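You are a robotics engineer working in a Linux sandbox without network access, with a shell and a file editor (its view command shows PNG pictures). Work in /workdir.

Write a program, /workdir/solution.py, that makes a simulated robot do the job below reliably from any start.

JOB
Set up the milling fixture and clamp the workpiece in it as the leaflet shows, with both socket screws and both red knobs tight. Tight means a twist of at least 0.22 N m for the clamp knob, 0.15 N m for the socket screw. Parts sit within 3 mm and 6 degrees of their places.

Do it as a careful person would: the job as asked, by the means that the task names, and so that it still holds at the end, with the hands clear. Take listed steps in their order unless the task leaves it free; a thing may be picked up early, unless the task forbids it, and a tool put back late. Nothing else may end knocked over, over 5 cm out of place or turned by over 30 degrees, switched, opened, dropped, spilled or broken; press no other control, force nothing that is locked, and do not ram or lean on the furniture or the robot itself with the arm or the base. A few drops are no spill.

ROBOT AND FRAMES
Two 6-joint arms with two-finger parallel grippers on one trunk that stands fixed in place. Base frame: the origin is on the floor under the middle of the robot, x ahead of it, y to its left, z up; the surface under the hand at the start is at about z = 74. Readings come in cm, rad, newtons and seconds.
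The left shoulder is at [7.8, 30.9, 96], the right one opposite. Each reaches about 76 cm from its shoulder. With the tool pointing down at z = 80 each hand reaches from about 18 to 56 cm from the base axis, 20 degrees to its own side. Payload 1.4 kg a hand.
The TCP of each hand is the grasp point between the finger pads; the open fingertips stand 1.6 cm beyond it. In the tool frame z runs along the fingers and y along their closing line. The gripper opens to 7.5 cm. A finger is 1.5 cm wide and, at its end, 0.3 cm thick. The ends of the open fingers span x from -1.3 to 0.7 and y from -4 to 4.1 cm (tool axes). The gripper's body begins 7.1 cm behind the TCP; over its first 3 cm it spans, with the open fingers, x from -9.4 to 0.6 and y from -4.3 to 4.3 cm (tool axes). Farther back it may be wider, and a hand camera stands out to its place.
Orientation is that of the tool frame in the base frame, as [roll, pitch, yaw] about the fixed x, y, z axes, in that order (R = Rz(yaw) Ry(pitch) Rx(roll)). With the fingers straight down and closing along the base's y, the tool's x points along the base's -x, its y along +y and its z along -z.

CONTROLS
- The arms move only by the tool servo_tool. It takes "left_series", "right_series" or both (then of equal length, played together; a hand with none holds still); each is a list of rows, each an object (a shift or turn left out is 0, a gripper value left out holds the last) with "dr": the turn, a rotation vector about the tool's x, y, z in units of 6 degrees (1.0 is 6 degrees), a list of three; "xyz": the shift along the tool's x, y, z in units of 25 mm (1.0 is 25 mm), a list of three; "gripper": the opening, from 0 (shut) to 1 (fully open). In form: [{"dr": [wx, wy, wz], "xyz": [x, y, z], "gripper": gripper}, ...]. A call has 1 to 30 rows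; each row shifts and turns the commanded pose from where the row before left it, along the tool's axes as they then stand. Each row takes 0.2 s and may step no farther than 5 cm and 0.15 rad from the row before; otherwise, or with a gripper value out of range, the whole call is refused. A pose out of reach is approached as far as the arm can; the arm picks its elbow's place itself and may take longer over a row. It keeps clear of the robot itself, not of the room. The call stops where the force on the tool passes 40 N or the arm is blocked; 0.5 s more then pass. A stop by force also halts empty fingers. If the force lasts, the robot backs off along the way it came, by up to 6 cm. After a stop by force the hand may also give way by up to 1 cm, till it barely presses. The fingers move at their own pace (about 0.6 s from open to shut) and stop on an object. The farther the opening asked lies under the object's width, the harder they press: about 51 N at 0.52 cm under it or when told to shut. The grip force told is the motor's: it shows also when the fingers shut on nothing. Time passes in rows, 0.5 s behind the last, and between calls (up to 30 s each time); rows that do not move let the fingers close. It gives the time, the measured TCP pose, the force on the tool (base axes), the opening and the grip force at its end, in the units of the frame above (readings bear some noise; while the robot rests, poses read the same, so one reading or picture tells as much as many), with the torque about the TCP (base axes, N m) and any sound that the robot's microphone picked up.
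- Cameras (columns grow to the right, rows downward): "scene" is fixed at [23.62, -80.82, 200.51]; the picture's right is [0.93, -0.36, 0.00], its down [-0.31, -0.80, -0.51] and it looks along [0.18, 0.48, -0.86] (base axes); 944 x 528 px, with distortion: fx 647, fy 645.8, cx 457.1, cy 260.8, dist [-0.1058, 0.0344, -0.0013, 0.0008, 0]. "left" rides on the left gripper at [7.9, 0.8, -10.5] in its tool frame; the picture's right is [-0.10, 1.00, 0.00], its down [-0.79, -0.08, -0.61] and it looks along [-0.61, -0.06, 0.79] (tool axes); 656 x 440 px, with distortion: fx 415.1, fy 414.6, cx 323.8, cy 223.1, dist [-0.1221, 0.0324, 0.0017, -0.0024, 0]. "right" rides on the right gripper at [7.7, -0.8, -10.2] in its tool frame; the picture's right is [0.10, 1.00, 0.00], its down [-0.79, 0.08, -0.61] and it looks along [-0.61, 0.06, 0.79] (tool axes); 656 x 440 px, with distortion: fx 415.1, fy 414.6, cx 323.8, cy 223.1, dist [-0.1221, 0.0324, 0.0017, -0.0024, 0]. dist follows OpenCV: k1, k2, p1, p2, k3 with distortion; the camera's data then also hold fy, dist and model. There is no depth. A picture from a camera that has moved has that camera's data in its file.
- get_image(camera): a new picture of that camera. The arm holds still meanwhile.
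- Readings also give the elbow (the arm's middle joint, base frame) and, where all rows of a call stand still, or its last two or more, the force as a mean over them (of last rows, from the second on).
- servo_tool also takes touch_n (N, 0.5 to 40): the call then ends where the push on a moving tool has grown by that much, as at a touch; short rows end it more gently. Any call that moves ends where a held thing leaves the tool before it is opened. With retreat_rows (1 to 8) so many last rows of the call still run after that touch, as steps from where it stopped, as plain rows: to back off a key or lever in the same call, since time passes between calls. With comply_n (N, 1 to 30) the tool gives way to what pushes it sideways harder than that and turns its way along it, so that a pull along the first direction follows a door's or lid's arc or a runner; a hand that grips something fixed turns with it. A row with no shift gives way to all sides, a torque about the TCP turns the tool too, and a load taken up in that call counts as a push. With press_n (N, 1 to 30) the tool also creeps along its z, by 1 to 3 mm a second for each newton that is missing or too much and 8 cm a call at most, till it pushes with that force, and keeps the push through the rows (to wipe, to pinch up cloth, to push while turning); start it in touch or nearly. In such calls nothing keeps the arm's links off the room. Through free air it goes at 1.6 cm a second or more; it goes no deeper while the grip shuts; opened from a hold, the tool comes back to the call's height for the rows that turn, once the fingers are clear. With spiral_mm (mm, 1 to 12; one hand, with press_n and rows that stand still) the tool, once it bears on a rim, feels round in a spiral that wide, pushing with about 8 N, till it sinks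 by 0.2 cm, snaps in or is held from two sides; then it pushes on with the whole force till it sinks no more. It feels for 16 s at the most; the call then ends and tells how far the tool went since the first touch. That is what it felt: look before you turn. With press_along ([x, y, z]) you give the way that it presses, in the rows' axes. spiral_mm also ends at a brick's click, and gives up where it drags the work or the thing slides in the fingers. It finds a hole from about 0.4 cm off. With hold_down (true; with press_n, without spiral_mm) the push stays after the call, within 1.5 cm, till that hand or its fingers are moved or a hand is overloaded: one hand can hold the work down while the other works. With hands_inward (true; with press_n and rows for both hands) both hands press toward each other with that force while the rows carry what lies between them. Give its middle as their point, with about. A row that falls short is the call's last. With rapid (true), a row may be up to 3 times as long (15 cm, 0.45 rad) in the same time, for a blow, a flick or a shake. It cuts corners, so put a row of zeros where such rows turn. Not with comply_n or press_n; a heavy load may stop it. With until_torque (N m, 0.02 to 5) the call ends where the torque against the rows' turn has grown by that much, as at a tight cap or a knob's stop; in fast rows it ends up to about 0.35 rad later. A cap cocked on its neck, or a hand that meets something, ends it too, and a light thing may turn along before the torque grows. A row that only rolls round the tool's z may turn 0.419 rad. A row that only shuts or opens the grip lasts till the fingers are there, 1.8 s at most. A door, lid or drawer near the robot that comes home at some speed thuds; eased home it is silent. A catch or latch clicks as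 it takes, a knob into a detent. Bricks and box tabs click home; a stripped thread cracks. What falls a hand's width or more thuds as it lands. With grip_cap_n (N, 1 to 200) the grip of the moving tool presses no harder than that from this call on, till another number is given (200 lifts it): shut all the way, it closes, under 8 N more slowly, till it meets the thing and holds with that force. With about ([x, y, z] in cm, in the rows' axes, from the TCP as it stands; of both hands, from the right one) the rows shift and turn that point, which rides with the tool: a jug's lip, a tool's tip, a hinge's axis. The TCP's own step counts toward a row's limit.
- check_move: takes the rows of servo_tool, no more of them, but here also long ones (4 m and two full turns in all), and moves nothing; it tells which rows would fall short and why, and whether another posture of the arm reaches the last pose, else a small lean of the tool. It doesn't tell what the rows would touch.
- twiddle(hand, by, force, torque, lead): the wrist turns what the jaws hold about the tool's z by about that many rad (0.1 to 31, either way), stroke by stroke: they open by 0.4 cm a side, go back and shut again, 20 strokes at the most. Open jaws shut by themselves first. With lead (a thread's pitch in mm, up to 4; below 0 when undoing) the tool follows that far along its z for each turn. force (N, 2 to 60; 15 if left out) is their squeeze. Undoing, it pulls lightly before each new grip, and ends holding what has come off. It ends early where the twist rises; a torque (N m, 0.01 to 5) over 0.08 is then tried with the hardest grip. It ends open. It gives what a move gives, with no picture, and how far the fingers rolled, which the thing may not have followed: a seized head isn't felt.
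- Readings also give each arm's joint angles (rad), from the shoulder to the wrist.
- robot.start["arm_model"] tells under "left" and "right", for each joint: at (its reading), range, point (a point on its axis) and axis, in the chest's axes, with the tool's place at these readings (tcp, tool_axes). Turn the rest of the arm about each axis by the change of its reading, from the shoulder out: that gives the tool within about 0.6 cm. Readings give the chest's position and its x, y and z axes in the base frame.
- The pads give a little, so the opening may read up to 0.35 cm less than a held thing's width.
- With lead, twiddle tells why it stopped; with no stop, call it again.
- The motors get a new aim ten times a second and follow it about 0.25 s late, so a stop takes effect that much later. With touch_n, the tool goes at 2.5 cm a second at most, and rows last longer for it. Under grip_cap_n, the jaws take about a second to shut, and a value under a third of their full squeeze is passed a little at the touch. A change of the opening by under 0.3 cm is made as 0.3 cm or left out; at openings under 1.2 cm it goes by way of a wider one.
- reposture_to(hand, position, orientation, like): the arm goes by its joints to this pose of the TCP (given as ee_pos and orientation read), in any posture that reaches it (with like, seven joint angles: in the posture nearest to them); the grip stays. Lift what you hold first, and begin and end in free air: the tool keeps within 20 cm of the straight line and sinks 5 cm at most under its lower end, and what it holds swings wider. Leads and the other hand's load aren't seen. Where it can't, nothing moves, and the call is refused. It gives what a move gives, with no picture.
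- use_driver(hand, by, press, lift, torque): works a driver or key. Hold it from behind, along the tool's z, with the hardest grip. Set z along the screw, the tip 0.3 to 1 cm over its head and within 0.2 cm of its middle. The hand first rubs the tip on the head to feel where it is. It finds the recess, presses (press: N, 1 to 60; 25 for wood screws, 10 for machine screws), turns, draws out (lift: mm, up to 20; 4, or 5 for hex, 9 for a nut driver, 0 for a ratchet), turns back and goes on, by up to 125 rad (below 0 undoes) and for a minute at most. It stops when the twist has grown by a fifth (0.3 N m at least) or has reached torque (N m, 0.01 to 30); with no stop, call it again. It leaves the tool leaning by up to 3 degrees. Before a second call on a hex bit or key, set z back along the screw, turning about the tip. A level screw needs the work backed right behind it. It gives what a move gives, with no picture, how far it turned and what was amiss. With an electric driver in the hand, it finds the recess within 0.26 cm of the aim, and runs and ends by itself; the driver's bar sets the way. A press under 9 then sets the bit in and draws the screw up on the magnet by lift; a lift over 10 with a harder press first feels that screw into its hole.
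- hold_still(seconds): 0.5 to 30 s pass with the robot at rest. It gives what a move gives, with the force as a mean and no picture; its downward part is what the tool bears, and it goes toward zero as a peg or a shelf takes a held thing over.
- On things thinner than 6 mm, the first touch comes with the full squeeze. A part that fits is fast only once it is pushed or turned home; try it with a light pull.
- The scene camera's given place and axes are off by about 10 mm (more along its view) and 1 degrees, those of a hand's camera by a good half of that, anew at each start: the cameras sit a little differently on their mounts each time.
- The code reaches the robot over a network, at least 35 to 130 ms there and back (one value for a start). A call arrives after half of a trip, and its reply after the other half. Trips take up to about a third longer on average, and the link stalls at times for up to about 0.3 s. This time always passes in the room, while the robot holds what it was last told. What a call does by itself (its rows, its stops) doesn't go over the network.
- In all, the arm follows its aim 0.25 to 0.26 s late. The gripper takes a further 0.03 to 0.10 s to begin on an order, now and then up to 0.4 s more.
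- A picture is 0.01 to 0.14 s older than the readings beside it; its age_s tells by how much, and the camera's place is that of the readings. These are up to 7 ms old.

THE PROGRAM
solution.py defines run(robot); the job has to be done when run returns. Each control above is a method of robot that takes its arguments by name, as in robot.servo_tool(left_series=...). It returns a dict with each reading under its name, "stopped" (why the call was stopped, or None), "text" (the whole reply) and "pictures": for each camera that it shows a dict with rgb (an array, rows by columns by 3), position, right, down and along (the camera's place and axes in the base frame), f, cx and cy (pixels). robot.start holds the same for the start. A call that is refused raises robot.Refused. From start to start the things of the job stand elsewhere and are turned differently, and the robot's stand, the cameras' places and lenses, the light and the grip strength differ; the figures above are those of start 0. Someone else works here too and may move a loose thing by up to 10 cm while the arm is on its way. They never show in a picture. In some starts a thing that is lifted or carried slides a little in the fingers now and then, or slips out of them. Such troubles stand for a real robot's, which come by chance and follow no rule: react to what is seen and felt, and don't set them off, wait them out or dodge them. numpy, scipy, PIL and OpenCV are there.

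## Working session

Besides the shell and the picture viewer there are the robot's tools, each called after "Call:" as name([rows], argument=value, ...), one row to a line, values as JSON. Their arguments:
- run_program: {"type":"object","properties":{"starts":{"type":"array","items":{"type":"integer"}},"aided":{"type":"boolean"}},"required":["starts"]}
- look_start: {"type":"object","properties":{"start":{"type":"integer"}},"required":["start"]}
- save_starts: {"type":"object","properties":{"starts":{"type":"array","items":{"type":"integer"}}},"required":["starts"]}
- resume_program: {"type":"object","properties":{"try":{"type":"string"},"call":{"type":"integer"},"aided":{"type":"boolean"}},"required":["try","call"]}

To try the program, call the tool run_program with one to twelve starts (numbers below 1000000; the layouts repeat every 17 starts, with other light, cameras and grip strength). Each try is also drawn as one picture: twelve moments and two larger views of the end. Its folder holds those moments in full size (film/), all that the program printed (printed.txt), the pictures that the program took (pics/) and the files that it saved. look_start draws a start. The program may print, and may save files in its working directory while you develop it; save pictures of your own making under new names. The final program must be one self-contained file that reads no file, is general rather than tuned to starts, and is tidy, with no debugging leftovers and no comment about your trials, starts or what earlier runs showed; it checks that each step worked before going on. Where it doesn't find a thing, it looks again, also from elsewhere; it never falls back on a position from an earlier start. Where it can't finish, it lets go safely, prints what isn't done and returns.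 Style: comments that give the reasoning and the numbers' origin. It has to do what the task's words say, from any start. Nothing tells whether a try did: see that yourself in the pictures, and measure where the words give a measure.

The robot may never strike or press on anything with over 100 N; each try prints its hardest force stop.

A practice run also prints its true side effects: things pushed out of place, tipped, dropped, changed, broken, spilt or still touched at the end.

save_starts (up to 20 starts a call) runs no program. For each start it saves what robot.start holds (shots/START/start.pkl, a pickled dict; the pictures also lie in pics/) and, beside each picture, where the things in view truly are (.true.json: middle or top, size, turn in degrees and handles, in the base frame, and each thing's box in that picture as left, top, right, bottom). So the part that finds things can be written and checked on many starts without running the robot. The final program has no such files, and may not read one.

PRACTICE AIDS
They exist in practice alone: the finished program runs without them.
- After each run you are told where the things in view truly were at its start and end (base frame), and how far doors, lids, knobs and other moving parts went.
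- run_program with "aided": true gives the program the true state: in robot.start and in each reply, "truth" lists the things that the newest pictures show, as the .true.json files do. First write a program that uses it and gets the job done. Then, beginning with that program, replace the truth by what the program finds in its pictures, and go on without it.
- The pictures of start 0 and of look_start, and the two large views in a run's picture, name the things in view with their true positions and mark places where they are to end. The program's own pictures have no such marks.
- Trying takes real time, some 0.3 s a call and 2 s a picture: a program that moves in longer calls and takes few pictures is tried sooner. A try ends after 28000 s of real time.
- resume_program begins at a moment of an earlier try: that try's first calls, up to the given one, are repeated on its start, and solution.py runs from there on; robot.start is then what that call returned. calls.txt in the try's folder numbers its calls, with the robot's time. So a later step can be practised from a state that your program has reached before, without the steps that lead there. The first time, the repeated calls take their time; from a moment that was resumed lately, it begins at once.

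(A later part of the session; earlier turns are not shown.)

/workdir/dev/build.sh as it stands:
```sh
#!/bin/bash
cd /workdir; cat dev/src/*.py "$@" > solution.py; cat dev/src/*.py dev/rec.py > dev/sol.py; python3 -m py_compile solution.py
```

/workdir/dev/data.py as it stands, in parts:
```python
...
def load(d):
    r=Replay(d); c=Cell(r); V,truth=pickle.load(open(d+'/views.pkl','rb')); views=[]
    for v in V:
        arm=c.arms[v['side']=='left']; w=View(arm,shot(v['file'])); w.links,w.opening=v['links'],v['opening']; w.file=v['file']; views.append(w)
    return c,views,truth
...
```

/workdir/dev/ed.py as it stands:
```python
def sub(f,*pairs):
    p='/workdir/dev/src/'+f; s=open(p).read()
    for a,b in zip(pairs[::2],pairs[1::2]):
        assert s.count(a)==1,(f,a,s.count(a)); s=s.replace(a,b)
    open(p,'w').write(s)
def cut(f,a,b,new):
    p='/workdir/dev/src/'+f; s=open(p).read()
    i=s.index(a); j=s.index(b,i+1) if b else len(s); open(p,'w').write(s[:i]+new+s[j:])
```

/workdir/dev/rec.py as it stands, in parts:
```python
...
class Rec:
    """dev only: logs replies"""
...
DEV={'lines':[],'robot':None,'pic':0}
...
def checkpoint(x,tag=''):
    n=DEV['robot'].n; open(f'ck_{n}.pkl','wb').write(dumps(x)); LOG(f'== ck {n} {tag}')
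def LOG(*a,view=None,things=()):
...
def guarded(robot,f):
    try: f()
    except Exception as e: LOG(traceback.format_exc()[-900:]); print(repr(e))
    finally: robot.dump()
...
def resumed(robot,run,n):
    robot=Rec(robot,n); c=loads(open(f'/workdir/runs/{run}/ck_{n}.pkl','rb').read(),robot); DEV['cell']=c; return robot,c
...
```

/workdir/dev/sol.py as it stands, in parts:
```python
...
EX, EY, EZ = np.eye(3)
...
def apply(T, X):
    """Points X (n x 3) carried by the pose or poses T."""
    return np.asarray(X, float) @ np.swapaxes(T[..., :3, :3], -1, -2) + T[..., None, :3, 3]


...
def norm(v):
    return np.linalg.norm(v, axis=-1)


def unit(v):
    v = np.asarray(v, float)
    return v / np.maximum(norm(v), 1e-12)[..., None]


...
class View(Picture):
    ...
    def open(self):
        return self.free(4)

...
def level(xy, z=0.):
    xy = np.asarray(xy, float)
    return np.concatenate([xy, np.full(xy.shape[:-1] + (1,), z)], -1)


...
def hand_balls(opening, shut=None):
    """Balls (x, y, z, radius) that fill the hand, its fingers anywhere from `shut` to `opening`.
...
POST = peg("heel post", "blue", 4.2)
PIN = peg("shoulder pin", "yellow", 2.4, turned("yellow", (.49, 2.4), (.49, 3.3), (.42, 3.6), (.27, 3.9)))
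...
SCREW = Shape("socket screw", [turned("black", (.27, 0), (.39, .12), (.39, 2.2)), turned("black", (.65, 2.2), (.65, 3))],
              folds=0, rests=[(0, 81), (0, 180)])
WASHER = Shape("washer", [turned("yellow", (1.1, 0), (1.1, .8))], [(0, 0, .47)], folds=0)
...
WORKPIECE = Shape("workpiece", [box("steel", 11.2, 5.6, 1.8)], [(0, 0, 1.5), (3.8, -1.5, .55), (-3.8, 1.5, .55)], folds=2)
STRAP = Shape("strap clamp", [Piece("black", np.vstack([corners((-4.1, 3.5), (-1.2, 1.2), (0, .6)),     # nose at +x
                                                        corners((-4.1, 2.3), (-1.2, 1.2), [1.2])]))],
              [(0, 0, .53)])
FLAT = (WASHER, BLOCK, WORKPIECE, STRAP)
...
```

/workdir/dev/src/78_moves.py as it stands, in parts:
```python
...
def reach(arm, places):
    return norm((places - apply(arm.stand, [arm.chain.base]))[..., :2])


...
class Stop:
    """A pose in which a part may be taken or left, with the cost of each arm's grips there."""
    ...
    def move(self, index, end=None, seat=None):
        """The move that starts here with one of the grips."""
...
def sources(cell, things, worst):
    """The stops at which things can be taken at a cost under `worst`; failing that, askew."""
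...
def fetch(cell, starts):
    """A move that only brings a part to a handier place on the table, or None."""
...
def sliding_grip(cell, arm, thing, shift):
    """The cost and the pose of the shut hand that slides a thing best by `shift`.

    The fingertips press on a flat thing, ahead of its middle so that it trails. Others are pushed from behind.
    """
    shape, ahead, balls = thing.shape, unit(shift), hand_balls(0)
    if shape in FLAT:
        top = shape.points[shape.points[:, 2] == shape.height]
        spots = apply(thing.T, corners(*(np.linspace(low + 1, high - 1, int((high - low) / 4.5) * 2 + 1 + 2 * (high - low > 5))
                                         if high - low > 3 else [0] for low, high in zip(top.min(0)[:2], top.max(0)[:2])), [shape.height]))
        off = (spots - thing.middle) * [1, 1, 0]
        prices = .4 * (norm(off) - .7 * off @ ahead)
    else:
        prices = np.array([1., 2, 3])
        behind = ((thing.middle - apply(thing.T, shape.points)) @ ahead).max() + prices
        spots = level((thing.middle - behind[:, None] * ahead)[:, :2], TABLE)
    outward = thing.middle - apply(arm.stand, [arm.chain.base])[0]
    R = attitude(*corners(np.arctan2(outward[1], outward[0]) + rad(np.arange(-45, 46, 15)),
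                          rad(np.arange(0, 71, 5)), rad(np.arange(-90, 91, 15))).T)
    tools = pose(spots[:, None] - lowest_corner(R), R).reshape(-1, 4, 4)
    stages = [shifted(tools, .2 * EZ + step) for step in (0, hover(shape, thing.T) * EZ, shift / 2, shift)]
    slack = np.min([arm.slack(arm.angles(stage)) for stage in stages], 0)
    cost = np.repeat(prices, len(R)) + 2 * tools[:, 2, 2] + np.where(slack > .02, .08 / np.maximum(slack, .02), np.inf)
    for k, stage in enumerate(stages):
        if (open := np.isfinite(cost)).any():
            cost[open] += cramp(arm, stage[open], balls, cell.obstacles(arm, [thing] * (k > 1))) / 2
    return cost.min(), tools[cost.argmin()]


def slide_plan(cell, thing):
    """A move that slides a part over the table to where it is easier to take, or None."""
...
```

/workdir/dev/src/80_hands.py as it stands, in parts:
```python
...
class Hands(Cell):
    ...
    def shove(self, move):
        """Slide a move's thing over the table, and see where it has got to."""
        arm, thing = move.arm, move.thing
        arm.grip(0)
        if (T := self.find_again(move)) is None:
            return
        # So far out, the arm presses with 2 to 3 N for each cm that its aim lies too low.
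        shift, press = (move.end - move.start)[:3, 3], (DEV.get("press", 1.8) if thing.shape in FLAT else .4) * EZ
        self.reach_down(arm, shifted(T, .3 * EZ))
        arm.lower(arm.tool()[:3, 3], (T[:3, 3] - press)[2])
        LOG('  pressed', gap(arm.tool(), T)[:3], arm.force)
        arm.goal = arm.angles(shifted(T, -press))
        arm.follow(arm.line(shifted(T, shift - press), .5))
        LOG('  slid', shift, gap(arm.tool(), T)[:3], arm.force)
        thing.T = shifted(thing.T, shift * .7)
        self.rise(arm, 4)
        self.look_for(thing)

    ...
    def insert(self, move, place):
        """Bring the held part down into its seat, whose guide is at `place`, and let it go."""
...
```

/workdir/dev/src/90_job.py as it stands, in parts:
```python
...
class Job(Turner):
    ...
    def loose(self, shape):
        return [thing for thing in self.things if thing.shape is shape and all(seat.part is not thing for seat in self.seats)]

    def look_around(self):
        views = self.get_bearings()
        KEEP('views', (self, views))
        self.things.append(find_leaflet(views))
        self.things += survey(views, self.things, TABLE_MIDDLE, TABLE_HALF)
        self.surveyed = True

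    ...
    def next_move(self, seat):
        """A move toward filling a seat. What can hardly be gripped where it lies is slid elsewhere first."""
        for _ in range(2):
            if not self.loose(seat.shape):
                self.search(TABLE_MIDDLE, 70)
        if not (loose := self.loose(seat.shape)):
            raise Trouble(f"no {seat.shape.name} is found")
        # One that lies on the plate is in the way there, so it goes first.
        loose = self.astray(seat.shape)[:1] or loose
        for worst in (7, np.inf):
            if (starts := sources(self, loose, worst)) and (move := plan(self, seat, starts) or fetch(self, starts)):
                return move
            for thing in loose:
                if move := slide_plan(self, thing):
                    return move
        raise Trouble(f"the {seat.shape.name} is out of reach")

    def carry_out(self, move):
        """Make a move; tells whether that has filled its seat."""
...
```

Call:
resume_program(try="032_start12", call=133, aided=true)

```text
start 12: the program ran to its end; ended at 473 s after 125 calls; force stops 0; side effects: none; picture: runs/033_start12/film.png
truly, at the start (base frame, cm): rest button middle [37.7, 4.6, 75.2], turned 160.0 degrees; rest button middle [52.5, 7.6, 74.8], turned -33.0 degrees; shoulder pin middle [35.8, 8.0, 75.9], turned -180.0 degrees; shoulder pin middle [43.1, -10.4, 75.9], turned -14.0 degrees; heel post middle [52.9, 11.4, 76.1], turned 94.0 degrees; heel post middle [37.4, 24.8, 76.1], turned 36.0 degrees; tooling ball middle [62.9, 17.5, 76.1], turned -143.0 degrees; aluminum workpiece middle [78.4, 12.0, 74.9], turned 80.0 degrees; strap clamp middle [39.9, -42.3, 74.6], turned 20.0 degrees; thick washer middle [48.3, -53.7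, 74.4], turned 51.0 degrees; strap clamp middle [55.3, -54.5, 74.6], turned 79.0 degrees; thick washer middle [37.3, -6.3, 74.4], turned -15.0 degrees; setting block middle [46.7, -31.7, 74.8], turned -35.0 degrees; clamp knob middle [48.0, -38.7, 75.2], turned 44.0 degrees; clamp knob middle [68.0, -23.5, 75.2], turned 145.0 degrees; socket screw middle [56.2, -28.6, 74.5], turned 83.0 degrees
truly, at the end (base frame, cm): rest button middle [37.7, 4.6, 75.2], turned 160.0 degrees; rest button middle [52.5, 7.6, 74.8], turned -33.0 degrees; shoulder pin middle [35.8, 8.0, 75.9], turned -180.0 degrees; shoulder pin middle [43.1, -10.4, 75.9], turned -14.0 degrees; heel post middle [52.9, 11.4, 76.1], turned 94.0 degrees; heel post middle [37.4, 24.8, 76.1], turned 36.0 degrees; tooling ball middle [62.9, 17.5, 76.1], turned -143.0 degrees; aluminum workpiece middle [64.5, 31.5, 74.9], turned 95.0 degrees; strap clamp middle [39.9, -42.3, 74.6], turned 20.0 degrees; thick washer middle [48.3, -53.7, 74.4], turned 51.0 degrees; strap clamp middle [55.3, -54.5, 74.6], turned 79.0 degrees; thick washer middle [37.3, -6.3, 74.4], turned -15.0 degrees; setting block middle [46.7, -31.7, 74.8], turned -35.0 degrees; clamp knob middle [48.0, -38.7, 75.2], turned 44.0 degrees; clamp knob middle [68.0, -23.5, 75.2], turned 145.0 degrees; socket screw middle [56.2, -28.6, 74.5], turned 83.0 degrees
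```

```bash
cd /workdir && cut -c1-200 runs/033_start12/dev.txt
```

```text
 133    218 spot [2.17 1.65 2.19]
 139    233 take workpiece left slide 39.0 w0 lean 55 q [0.55 0.55] off [ 0.24  0.21 -0.33] ERR[-0.07  0.25 -0.33] y80 t0 #1
 144    245   pressed [ 0.61 -0.08 -0.11] [-5.2  0.7  5.4]
 145    252   slid [-7.   12.12  0.  ] [-5.76 10.97 -1.76] [ 3.  -1.3  0.5]
 165    282 survey piece:0.49[26.3 22.4]
 165    282 spot [2.17 1.65 2.19]
 171    297 take workpiece left slide 38.9 w0 lean 54 q [0.51 0.51] off [ 0.03  0.03 -0.27] ERR[-0.21  0.08 -0.27] y81 t0 #2
 176    310   pressed [ 0.82 -0.56 -0.26] [-3.7  1.3  6.6]
 177    316   slid [-7.   12.12  0.  ] [-4.73  9.93 -1.91] [ 4.1 -3.   1.2]
 197    346 survey piece:0.50[25.2 24.8]
 197    346 spot [ 0.64 -0.13  2.19]
 203    360 take workpiece left slide 37.9 w0 lean 54 q [0.53 0.53] off [ 0.05  0.06 -0.32] ERR[-0.22  0.02 -0.32] y82 t0 #3
 209    373   pressed [ 0.29 -0.32 -0.88] [-3.7  1.2  7.4]
 210    380   slid [-7.   12.12  0.  ] [-4.42 10.4  -0.77] [ 4.  -0.9  1.4]
 230    411 survey piece:0.52[20.6 35.4]
 230    411 spot [ 0.69 -0.12  2.1 ]
 235    425 take workpiece left slide 25.7 w0 lean 39 q [0.59 0.59] off [-0.12  0.04 -0.34] ERR[-0.15  0.14 -0.34] y84 t0 #4
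 240    436   pressed [ 0.   -0.47 -1.04] [-6.   0.2  6.8]
 241    442   slid [-12.12   7.     0.  ] [-9.12  5.88 -0.22] [ 2.5 -1.4  1.5]
 258    472 survey piece:0.56[12.6 41.4]
```

```bash
cd /workdir
python3 - <<'E'
import sys; sys.path.insert(0,'dev')
from ed import *
cut('78_moves.py','    The fingertips press on a flat thing','    else:\n        prices','''    The fingertips hook into a hole of a flat thing, as they slip on its top. Others are pushed from behind.
    """
    shape, ahead, balls = thing.shape, unit(shift), hand_balls(0)
    if shape in FLAT:
        holes = np.array(shape.holes)
        spots = apply(thing.T, level(holes[:, :2], shape.height)) + np.maximum(holes[:, 2:] - .8, 0) * ahead
        prices = 5 * (holes[:, 2] < holes[:, 2].max()) - .3 * (spots - thing.middle) @ ahead
''')
sub('80_hands.py','''        # So far out, the arm presses with 2 to 3 N for each cm that its aim lies too low.
        shift, press = (move.end - move.start)[:3, 3], (DEV.get("press", 1.8) if thing.shape in FLAT else .4) * EZ
''','''        # So far out, the arm presses with only 1 to 2 N for each cm that its aim lies too low.
        shift, press = (move.end - move.start)[:3, 3], (5 if thing.shape is WORKPIECE else 2.2 if thing.shape in FLAT else .4) * EZ
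''')
sub('90_job.py','''                if move := slide_plan(self, thing):
''','''                steady = thing.shape in FLAT or abs(thing.T[2, 2]) < .9        # what stands would topple
                if (steady or np.isinf(worst)) and (move := slide_plan(self, thing)):
''','''for thing in self.things if thing.shape is shape and all(''','''for thing in self.things if thing.shape is shape and thing not in DEV.get('easy', ()) and all(''')
E
cat >> dev/rec.py <<'E'
def auto(robot,*options):
    """resume from whichever (run, call) has this start's readings"""
    for run,n in options:
        st,log=pickle.load(open(f'/workdir/runs/{run}/log.pkl','rb')); rs=[x[2] for x in log if not isinstance(x[2],str)]
        first=int(open(f'/workdir/runs/{run}/dev.txt').read().split()[-1]) if 0 else 0
        if any('t' in r and abs(r['t']-robot.start['t'])<.3 and norm(np.subtract(r['left_ee_pos'],robot.start['left_ee_pos']))+norm(np.subtract(r['right_ee_pos'],robot.start['right_ee_pos']))<.5 for r in rs if 't' in robot.start): return resumed(robot,run,n)
    raise KeyError(list(robot.start))
E
cat > dev/e14.py <<'E'
def run(robot):
    fresh=robot.start.get('t',1)==0
    if fresh: robot=Rec(robot); c=DEV['cell']=Job(robot)
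    else:
        robot,c=resumed(robot,*eval(open('/workdir/dev/from.txt').read()))
    def job():
        if fresh: c.look_around(); checkpoint(c,'surveyed')
        for shape in (WORKPIECE,STRAP,WASHER,PIN,SCREW,POST):
            seat=next(s for s in c.seats if s.shape is shape)
            hard=[t for t in c.loose(shape) if min(reach(a,t.middle) for a in c.arms)>54 and Stop(c,shape,t.T,t).costs.min()>7]
            for t in hard[:1]:
                DEV['easy']=[x for x in c.loose(shape) if x is not t]
                for k in range(6):
                    m=c.next_move(seat)
                    if m.width and Stop(c,shape,m.thing.T,m.thing).costs.min()<4: LOG('READY',shape.name,DEV['plan']); break
                    if m.seat: m=fetch(c,sources(c,[m.thing],np.inf))
                    c.carry_out(m)
                DEV['easy']=()
        checkpoint(c,'end')
    guarded(robot,job)
E
dev/build.sh dev/rec.py dev/e14.py
```

```text
(no output)
```

Call:
run_program(starts=[8,14,12,3,0], aided=true)

```text
start 8: the program ran to its end; ended at 680 s after 373 calls; force stops 0; side effects: none; picture: runs/034_start8/film.png
truly, at the start (base frame, cm): rest button middle [65.7, 5.4, 75.2], turned -114.0 degrees; rest button middle [66.8, 0.9, 75.2], turned 175.0 degrees; shoulder pin middle [32.9, -8.3, 75.9], turned 162.0 degrees; shoulder pin middle [30.7, 6.9, 75.9], turned -138.0 degrees; heel post middle [43.4, 1.4, 76.1], turned 155.0 degrees; heel post middle [57.8, 25.3, 76.1], turned 129.0 degrees; tooling ball middle [37.3, -6.4, 76.1], turned -35.0 degrees; aluminum workpiece middle [53.5, 16.4, 74.9], turned -64.0 degrees; strap clamp middle [35.5, -43.3, 74.6], turned 48.0 degrees; thick washer middle [55.5, -65.4, 74.4], turned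 -26.0 degrees; strap clamp middle [65.6, -28.4, 74.6], turned -110.0 degrees; thick washer middle [33.7, -35.4, 74.4], turned -56.0 degrees; setting block middle [47.0, -37.1, 74.8], turned 58.0 degrees; clamp knob middle [39.1, -31.3, 75.2], turned 174.0 degrees; clamp knob middle [37.5, -63.5, 75.2], turned 82.0 degrees; socket screw middle [30.4, -30.8, 74.5], turned -149.0 degrees
truly, at the end (base frame, cm): rest button middle [65.7, 5.4, 75.2], turned -114.0 degrees; rest button middle [66.8, 0.9, 75.2], turned 175.0 degrees; shoulder pin middle [32.9, -8.3, 75.9], turned 162.0 degrees; shoulder pin middle [30.7, 6.9, 75.9], turned -138.0 degrees; heel post middle [43.4, 1.4, 76.1], turned 155.0 degrees; tooling ball middle [37.3, -6.4, 76.1], turned -35.0 degrees; aluminum workpiece middle [53.5, 16.4, 74.9], turned -64.0 degrees; strap clamp middle [35.5, -43.3, 74.6], turned 48.0 degrees; thick washer middle [55.5, -65.4, 74.4], turned -26.0 degrees; strap clamp middle [61.7, -19.9, 74.6], turned -92.0 degrees; thick washer middle [33.7, -35.4, 74.4], turned -56.0 degrees; setting block middle [47.0, -37.1, 74.8], turned 58.0 degrees; clamp knob middle [39.1, -31.3, 75.2], turned 174.0 degrees; clamp knob middle [37.5, -63.5, 75.2], turned 82.0 degrees; socket screw middle [30.4, -30.8, 74.5], turned -149.0 degrees; socket screw middle [68.4, -38.9, 74.5], turned -93.0 degrees

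start 14: the program ran to its end; ended at 303 s after 162 calls; force stops 0; side effects: none; picture: runs/034_start14/film.png
truly, at the start (base frame, cm): rest button middle [55.7, 19.4, 75.2], turned -25.0 degrees; rest button middle [40.8, 3.4, 75.2], turned 159.0 degrees; shoulder pin middle [36.8, 4.9, 75.9], turned 180.0 degrees; shoulder pin middle [72.2, -3.0, 75.9], turned -116.0 degrees; heel post middle [42.3, -11.5, 76.1], turned -60.0 degrees; heel post middle [66.9, 23.1, 76.1], turned 36.0 degrees; tooling ball middle [67.0, -8.9, 76.1], turned 107.0 degrees; aluminum workpiece middle [58.7, 13.2, 74.9], turned -172.0 degrees; strap clamp middle [42.7, -34.8, 74.6], turned -88.0 degrees; strap clamp middle [54.2, -58.8, 74.6], turned 29.0 degrees; thick washer middle [37.6, -15.8, 74.4], turned -159.0 degrees; setting block middle [42.5, -24.2, 74.8], turned -96.0 degrees; clamp knob middle [46.0, -49.9, 75.2], turned -90.0 degrees; clamp knob middle [54.7, -48.1, 75.2], turned -116.0 degrees; socket screw middle [50.7, -37.4, 74.5], turned -79.0 degrees; socket screw middle [42.5, -44.5, 74.5], turned -170.0 degrees
truly, at the end (base frame, cm): rest button middle [55.7, 19.4, 75.2], turned -25.0 degrees; rest button middle [40.8, 3.4, 75.2], turned 159.0 degrees; shoulder pin middle [36.8, 4.9, 75.9], turned 180.0 degrees; shoulder pin middle [36.4, -6.0, 74.8], turned 46.0 degrees; heel post middle [42.3, -11.5, 76.1], turned -60.0 degrees; heel post middle [66.9, 23.1, 76.1], turned 36.0 degrees; tooling ball middle [67.0, -8.9, 76.1], turned 107.0 degrees; aluminum workpiece middle [58.7, 13.2, 74.9], turned -172.0 degrees; strap clamp middle [42.7, -34.8, 74.6], turned -88.0 degrees; thick washer middle [36.5, -57.3, 74.4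], turned -139.0 degrees; strap clamp middle [54.2, -58.8, 74.6], turned 29.0 degrees; thick washer middle [37.6, -15.8, 74.4], turned -159.0 degrees; setting block middle [42.5, -24.2, 74.8], turned -96.0 degrees; clamp knob middle [46.0, -49.9, 75.2], turned -90.0 degrees; clamp knob middle [54.7, -48.1, 75.2], turned -116.0 degrees; socket screw middle [50.7, -37.4, 74.5], turned -79.0 degrees

start 12: the program ran to its end; ended at 881 s after 459 calls; force stops 0; side effects: none; picture: runs/034_start12/film.png
truly, at the start (base frame, cm): rest button middle [37.7, 4.6, 75.2], turned 160.0 degrees; rest button middle [52.5, 7.6, 74.8], turned -33.0 degrees; shoulder pin middle [35.8, 8.0, 75.9], turned -180.0 degrees; shoulder pin middle [43.1, -10.4, 75.9], turned -14.0 degrees; heel post middle [52.9, 11.4, 76.1], turned 94.0 degrees; heel post middle [37.4, 24.8, 76.1], turned 36.0 degrees; tooling ball middle [62.9, 17.5, 76.1], turned -143.0 degrees; aluminum workpiece middle [78.4, 12.0, 74.9], turned 80.0 degrees; strap clamp middle [39.9, -42.3, 74.6], turned 20.0 degrees; thick washer middle [48.3, -53.7, 74.4], turned 51.0 degrees; strap clamp middle [55.3, -54.5, 74.6], turned 79.0 degrees; thick washer middle [37.3, -6.3, 74.4], turned -15.0 degrees; setting block middle [46.7, -31.7, 74.8], turned -35.0 degrees; clamp knob middle [48.0, -38.7, 75.2], turned 44.0 degrees; clamp knob middle [68.0, -23.5, 75.2], turned 145.0 degrees; socket screw middle [56.2, -28.6, 74.5], turned 83.0 degrees
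truly, at the end (base frame, cm): shoulder pin middle [43.1, -10.4, 75.9], turned -14.0 degrees; tooling ball middle [62.9, 17.5, 76.1], turned -143.0 degrees; aluminum workpiece middle [58.9, 29.3, 74.9], turned 92.0 degrees; strap clamp middle [39.9, -42.3, 74.6], turned 20.0 degrees; thick washer middle [48.3, -53.7, 74.4], turned 51.0 degrees; strap clamp middle [50.1, -65.6, 74.6], turned 78.0 degrees; thick washer middle [37.3, -6.3, 74.4], turned -15.0 degrees; setting block middle [46.7, -31.7, 74.8], turned -35.0 degrees; socket screw middle [70.0, -47.5, 74.5], turned 95.0 degrees; yellow hex key middle [57.0, -40.4, 79.5], turned 12.0 degrees; key block middle [57.8, -35.7, 75.5], turned -99.0 degrees; milling fixture leaflet middle [83.9, -19.4, 87.3], turned -85.0 degrees
Trouble('the socket screw is out of reach')

start 3: the program ran to its end; ended at 906 s after 501 calls; force stops 0; side effects: none; picture: runs/034_start3/film.png
truly, at the start (base frame, cm): rest button middle [56.8, 4.3, 75.8], turned -13.0 degrees; rest button middle [35.6, 21.2, 75.2], turned 28.0 degrees; shoulder pin middle [38.3, 7.0, 75.9], turned -81.0 degrees; shoulder pin middle [36.4, 2.6, 75.9], turned 80.0 degrees; heel post middle [60.3, 21.4, 76.1], turned -115.0 degrees; heel post middle [67.1, -11.4, 76.1], turned 176.0 degrees; tooling ball middle [52.9, 23.8, 76.1], turned 130.0 degrees; aluminum workpiece middle [73.6, 2.2, 74.9], turned 88.0 degrees; strap clamp middle [55.0, -38.4, 74.6], turned 92.0 degrees; thick washer middle [41.1, -25.9, 74.4], turned 74.0 degrees; strap clamp middle [69.8, -25.0, 74.6], turned 150.0 degrees; thick washer middle [37.5, -52.1, 74.4], turned -111.0 degrees; setting block middle [43.5, -49.5, 74.8], turned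 -93.0 degrees; clamp knob middle [37.6, -40.8, 75.2], turned 124.0 degrees; clamp knob middle [50.2, -52.7, 75.2], turned 35.0 degrees; socket screw middle [56.8, -30.0, 74.5], turned 126.0 degrees
truly, at the end (base frame, cm): rest button middle [56.8, 4.3, 75.8], turned -13.0 degrees; rest button middle [35.6, 21.2, 75.2], turned 28.0 degrees; shoulder pin middle [38.3, 7.0, 75.9], turned -81.0 degrees; shoulder pin middle [36.4, 2.6, 75.9], turned 80.0 degrees; heel post middle [60.3, 21.4, 76.1], turned -115.0 degrees; heel post middle [67.1, -11.4, 76.1], turned 176.0 degrees; tooling ball middle [52.9, 23.8, 76.1], turned 130.0 degrees; aluminum workpiece middle [61.1, 36.1, 74.9], turned 94.0 degrees; strap clamp middle [55.0, -38.4, 74.6], turned 92.0 degrees; thick washer middle [41.1, -25.9, 74.4], turned 74.0 degrees; strap clamp middle [69.9, -20.4, 74.6], turned 166.0 degrees; thick washer middle [37.5, -52.1, 74.4], turned -111.0 degrees; setting block middle [43.5, -49.5, 74.8], turned -93.0 degrees; clamp knob middle [37.6, -40.8, 75.2], turned 124.0 degrees; clamp knob middle [50.2, -52.7, 75.2], turned 35.0 degrees; socket screw middle [56.8, -30.0, 74.5], turned 126.0 degrees

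start 0: the program ran to its end; ended at 500 s after 261 calls; force stops 0; side effects: none; picture: runs/034_start0/film.png
truly, at the start (base frame, cm): rest button middle [56.0, 19.0, 75.2], turned -86.0 degrees; rest button middle [43.6, 13.3, 75.2], turned -178.0 degrees; shoulder pin middle [61.1, 23.4, 75.9], turned 106.0 degrees; shoulder pin middle [54.6, 13.0, 75.9], turned 173.0 degrees; heel post middle [32.3, 36.0, 76.1], turned 127.0 degrees; heel post middle [37.0, 10.3, 76.1], turned -26.0 degrees; tooling ball middle [62.5, 30.4, 76.1], turned -54.0 degrees; aluminum workpiece middle [62.9, 9.9, 74.9], turned -131.0 degrees; strap clamp middle [31.6, -9.9, 74.6], turned 115.0 degrees; thick washer middle [56.5, -53.5, 74.4], turned 152.0 degrees; strap clamp middle [34.8, -43.7, 74.6], turned 113.0 degrees; thick washer middle [65.0, -24.8, 74.4], turned -133.0 degrees; setting block middle [46.4, -30.0, 74.8], turned 67.0 degrees; clamp knob middle [36.5, -22.0, 75.2], turned 49.0 degrees; clamp knob middle [44.1, -41.9, 75.2], turned -138.0 degrees; socket screw middle [37.9, -29.4, 74.5], turned -153.0 degrees
truly, at the end (base frame, cm): rest button middle [56.0, 19.0, 75.2], turned -86.0 degrees; rest button middle [43.6, 13.3, 75.2], turned -178.0 degrees; shoulder pin middle [61.1, 23.4, 75.9], turned 106.0 degrees; shoulder pin middle [54.6, 13.0, 75.9], turned 173.0 degrees; heel post middle [32.3, 36.0, 76.1], turned 127.0 degrees; heel post middle [37.0, 10.3, 76.1], turned -26.0 degrees; tooling ball middle [62.5, 30.4, 76.1], turned -54.0 degrees; aluminum workpiece middle [64.7, -14.1, 74.9], turned -128.0 degrees; strap clamp middle [31.6, -9.9, 74.6], turned 115.0 degrees; thick washer middle [56.5, -53.5, 74.4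], turned 152.0 degrees; strap clamp middle [34.8, -43.7, 74.6], turned 113.0 degrees; thick washer middle [65.0, -24.8, 74.4], turned -133.0 degrees; setting block middle [46.4, -30.0, 74.8], turned 67.0 degrees; clamp knob middle [36.5, -22.0, 75.2], turned 49.0 degrees; clamp knob middle [44.1, -41.9, 75.2], turned -138.0 degrees; socket screw middle [37.9, -29.4, 74.5], turned -153.0 degrees
```

```bash
cd /workdir && wc -l dev/src/* && ls runs | tail -30
```

```text
   111 dev/src/00_head.py
    99 dev/src/10_chain.py
   251 dev/src/20_arm.py
   176 dev/src/30_view.py
   234 dev/src/40_shapes.py
   146 dev/src/50_calib.py
   204 dev/src/55_fit.py
   120 dev/src/60_find.py
    76 dev/src/70_plan.py
   133 dev/src/72_grips.py
   213 dev/src/75_cell.py
   207 dev/src/78_moves.py
   310 dev/src/80_hands.py
   122 dev/src/85_turn.py
   130 dev/src/90_job.py
  2532 total
022_start4
022_start5
023_start4
024_start13
025_start13
026_start11
026_start13
026_start4
027_start4
028_start17
028_start18
028_start19
028_start21
028_start22
028_start26
028_start28
028_start30
029_start19
030_start22
031_start8
032_start12
032_start14
032_start16
032_start8
033_start12
034_start0
034_start12
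034_start14
034_start3
034_start8
```

```bash
cd /workdir && cat dev/src/78_moves.py
```

```text
# --------------------------------------------------------------------------- planning a part's way to its seat

TAKE_GAPE, LEAVE_GAPE = 1.4, .7     # how much wider than the part the fingers are, coming and going
RELAY_COST = 6.


def hover(shape, T):
    """How far over its grip the hand looks at a part: with the fingertips well over its top."""
    return max(3.5, np.ptp(apply(T, shape.points)[:, 2]) + 1.2)


def toll(shape, T):
    """The cost of putting a part down: on a narrow foot it is easily knocked over."""
    return RELAY_COST + (T[..., 2, 2] > .9) * (3 * (shape.pieces[0].half[0] < .6) + 5 * (shape is SCREW))


def reach(arm, places):
    return norm((places - apply(arm.stand, [arm.chain.base]))[..., :2])


class Move:
    """An arm brings a thing from the pose `start` to `end`, which may be a seat's.

    `grip` is the tool's pose in the thing's frame. With no `width`, the shut fingers slide it.
    """

    def __init__(self, thing, start, arm, grip, width, end, seat=None):
        self.thing, self.start, self.end, self.seat = thing, start, end, seat
        self.arm, self.grip, self.width = arm, grip, width


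class Stop:
    """A pose in which a part may be taken or left, with the cost of each arm's grips there."""

    def __init__(self, cell, shape, T, thing=None, seat=None):
        self.cell, self.shape, self.T, self.thing, self.seat = cell, shape, T, thing, seat
        self.own = np.concatenate([grips.costs for _ in cell.arms for grips in GRIPS[shape]])
        self.rate(bool(thing or seat))

    def rate(self, exactly, without=()):
        gape, rises = TAKE_GAPE, np.array([0, .7, 1]) * hover(self.shape, self.T)
        if self.seat:
            gape, rises = LEAVE_GAPE, np.linspace(0, self.seat.entry - self.T[2, 3] + 1, 3)
        rated = [stances(arm, grips, self.T, gape, self.cell.obstacles(arm, (self.thing, *without)) if exactly else None, rises)
                 for arm in self.cell.arms for grips in GRIPS[self.shape]]
        self.costs, self.twins = map(np.concatenate, zip(*rated))
        self.exact = exactly

    def move(self, index, end=None, seat=None):
        """The move that starts here with one of the grips."""
        start = self.twins[index]
        for arm, grips in itertools.product(self.cell.arms, GRIPS[self.shape]):
            if index < len(grips.poses):
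                return Move(self.thing, start, arm, grips.poses[index], grips.width, end, seat)
            index -= len(grips.poses)


def sources(cell, things, worst):
    """The stops at which things can be taken at a cost under `worst`; failing that, askew."""
    def usable(stops):
        for stop in stops:
            stop.costs[stop.costs > worst] = np.inf
        return [stop for stop in stops if np.isfinite(stop.costs).any()]

    return (usable([Stop(cell, thing.shape, thing.T, thing) for thing in things])
            or usable([Stop(cell, thing.shape, about(thing.middle, rot(ASKEW * axis)) @ thing.T, thing)
                       for thing in things if not thing.shape.folds and thing.shape is not WASHER
                       for axis in (circle(12) if abs(thing.T[2, 2]) > .9 else (.7 * EZ, -.7 * EZ))]))


def table_spots(cell, shape, step, without=()):
    """Places on the table that have room for a shape, and how much (up to 5 cm)."""
    spots = corners(np.arange(-16, 18, step), np.arange(-50, 51, step), [TABLE])
    room = np.min([thing.distance(spots + .5 * EZ) for thing in cell.obstacles(cell.arms[0], without)], 0) - shape.radius
    return spots[room > 1], np.minimum(room[room > 1], 5)


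def awkwardness(arm, places):
    """At about 39 cm from its shoulder a hand can lean the most ways."""
    return .25 * np.maximum(abs(reach(arm, places) - 39), 3)


def relay_spots(cell, shape):
    """Roomy places on the table: one handy for each arm, and two for both."""
    spots, room = table_spots(cell, shape, 1.)
    awkward, chosen = [awkwardness(arm, spots) for arm in cell.arms], []
    for bother in (*awkward, np.maximum(*awkward), np.maximum(*awkward)):
        chosen.append(spots[(room - bother).argmax()])
        room[norm(spots - chosen[-1]) < 5] = -np.inf
    return chosen


def plan(cell, seat, starts):
    """The first move of the cheapest way from one of the stops to a seat, or None.

    Where no single grip suits both ends, the part is put down in between, up to three times:
    for the other arm, or to be turned. Those stops are rated roughly until a plan uses them.
    """
    shape = seat.shape
    goal, relays = Stop(cell, shape, seat.at(seat.lowest), starts[0].thing, seat), []
    if min((start.costs + goal.own + goal.costs).min() for start in starts) > RELAY_COST + 7:
        relays = [Stop(cell, shape, shape.resting(R, spot)) for spot in relay_spots(cell, shape) for R in shape.attitudes(15)]
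    stops = [goal] + relays
    tolls = np.array([0] + [toll(shape, stop.T) for stop in relays])
    while True:
        costs = np.array([stop.costs for stop in stops])
        onward, after = np.r_[0, np.full(len(relays), np.inf)], np.zeros(len(stops), int)
        for _ in range(4):
            leave = costs + (tolls + onward)[:, None]       # the cost from leaving it there with each grip
            where, rest = leave.argmin(0), leave.min(0) + goal.own
            grip = (costs + rest).argmin(1)
            onward[1:], after[1:] = (costs + rest).min(1)[1:], where[grip][1:]
        start = min(starts, key=lambda start: (start.costs + rest).min())
        index = (start.costs + rest).argmin()
        if np.isinf(start.costs[index] + rest[index]):
            return None
        chain = [where[index]]
        while chain[-1] and len(chain) < 5:
            chain.append(after[chain[-1]])
        rough = [stops[k] for k in chain if not stops[k].exact]
        if not rough:
            DEV['plan'] = f'cost {start.costs[index] + rest[index]:.1f} r{len(chain) - 1}'
            return start.move(index, stops[chain[0]].twins[index], stops[chain[0]].seat)
        for stop in rough:
            stop.rate(True, [start.thing])


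def landings(cell, move, grasp):
    """Poses on the table in which a move's part can be left, held as it is; the best first, with their costs."""
    arm, shape = move.arm, move.thing.shape
    spots, room = table_spots(cell, shape, 3., [move.thing])
    lying = np.concatenate([twins(shape, shape.resting(R, np.zeros(3))) for R in shape.attitudes(15)])
    ends = shifted(lying, spots[:, None])
    tools = ends @ inv(grasp)
    slack = np.minimum(*(arm.slack(arm.angles(shifted(tools, rise * EZ))) for rise in (0, hover(shape, lying[0]))))
    cost = ((np.min([awkwardness(either, spots) for either in cell.arms], 0) - room)[:, None] + toll(shape, lying)
            + np.where((slack > .04) & (tools[..., 2, 2] < -.3), .12 / np.maximum(slack, .04), np.inf))
    best = cost.ravel().argsort()[:min(np.isfinite(cost).sum(), 1500)]
    if not len(best):
        return []
    ends, tools = ends.reshape(-1, 4, 4)[best], tools.reshape(-1, 4, 4)[best]
    balls, things = hand_balls(min(move.width + TAKE_GAPE, FULL_OPENING), move.width), cell.obstacles(arm, [move.thing])
    cost = cost.ravel()[best] + np.maximum(*(cramp(arm, shifted(tools, rise * EZ), balls, things) for rise in (.2, 2.5)))
    return [(cost[k], ends[k]) for k in cost.argsort() if np.isfinite(cost[k])]


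def fetch(cell, starts):
    """A move that only brings a part to a handier place on the table, or None."""
    options = []
    for start in starts:
        costs = start.costs + start.own
        for index in costs.argsort()[:min(np.isfinite(costs).sum(), 40):8]:
            move = start.move(index)
            for cost, move.end in landings(cell, move, inv(move.grip))[:1]:
                options.append((cost + costs[index], move))
    DEV['plan'] = 'fetch'
    return min(options, key=lambda option: option[0], default=(0, None))[1]


def sliding_grip(cell, arm, thing, shift):
    """The cost and the pose of the shut hand that slides a thing best by `shift`.

    The fingertips hook into a hole of a flat thing, as they slip on its top. Others are pushed from behind.
    """
    shape, ahead, balls = thing.shape, unit(shift), hand_balls(0)
    if shape in FLAT:
        holes = np.array(shape.holes)
        spots = apply(thing.T, level(holes[:, :2], shape.height)) + np.maximum(holes[:, 2:] - .8, 0) * ahead
        prices = 5 * (holes[:, 2] < holes[:, 2].max()) - .3 * (spots - thing.middle) @ ahead
    else:
        prices = np.array([1., 2, 3])
        behind = ((thing.middle - apply(thing.T, shape.points)) @ ahead).max() + prices
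        spots = level((thing.middle - behind[:, None] * ahead)[:, :2], TABLE)
    outward = thing.middle - apply(arm.stand, [arm.chain.base])[0]
    R = attitude(*corners(np.arctan2(outward[1], outward[0]) + rad(np.arange(-45, 46, 15)),
                          rad(np.arange(0, 71, 5)), rad(np.arange(-90, 91, 15))).T)
    tools = pose(spots[:, None] - lowest_corner(R), R).reshape(-1, 4, 4)
    stages = [shifted(tools, .2 * EZ + step) for step in (0, hover(shape, thing.T) * EZ, shift / 2, shift)]
    slack = np.min([arm.slack(arm.angles(stage)) for stage in stages], 0)
    cost = np.repeat(prices, len(R)) + 2 * tools[:, 2, 2] + np.where(slack > .02, .08 / np.maximum(slack, .02), np.inf)
    for k, stage in enumerate(stages):
        if (open := np.isfinite(cost)).any():
            cost[open] += cramp(arm, stage[open], balls, cell.obstacles(arm, [thing] * (k > 1))) / 2
    return cost.min(), tools[cost.argmin()]


def slide_plan(cell, thing):
    """A move that slides a part over the table to where it is easier to take, or None."""
    shape, options = thing.shape, []
    skin, things = apply(thing.T, shape.skin), cell.obstacles(cell.arms[0], [thing])
    room = lambda shift: min(other.distance(skin + shift).min() for other in things)
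    for shift in np.vstack([length * circle(12) for length in (5, 9, 14)]):
        if all(room(shift * share) > min(room(0) + share - .3, 1.5) for share in (.2, .4, .6, .8, 1)):
            ease = min((Stop(cell, shape, shifted(thing.T, shift), thing).costs).min(), 8)
            options.append((ease + .5 * min(reach(arm, thing.middle + shift)[0] for arm in cell.arms) - .3 * min(room(shift), 5), shift))
    moves = []
    for rating, shift in sorted(options, key=lambda option: option[0]):
        if moves and rating > min(total for total, _ in moves) + 1:
            break
        for arm in cell.arms:
            cost, tool = sliding_grip(cell, arm, thing, shift)
            if np.isfinite(cost):
                moves.append((rating + cost, Move(thing, thing.T, arm, inv(thing.T) @ tool, 0, shifted(thing.T, shift))))
    DEV['plan'] = 'slide %.1f' % min([m[0] for m in moves], default=0)
    return min(moves, key=lambda option: option[0], default=(0, None))[1]
```

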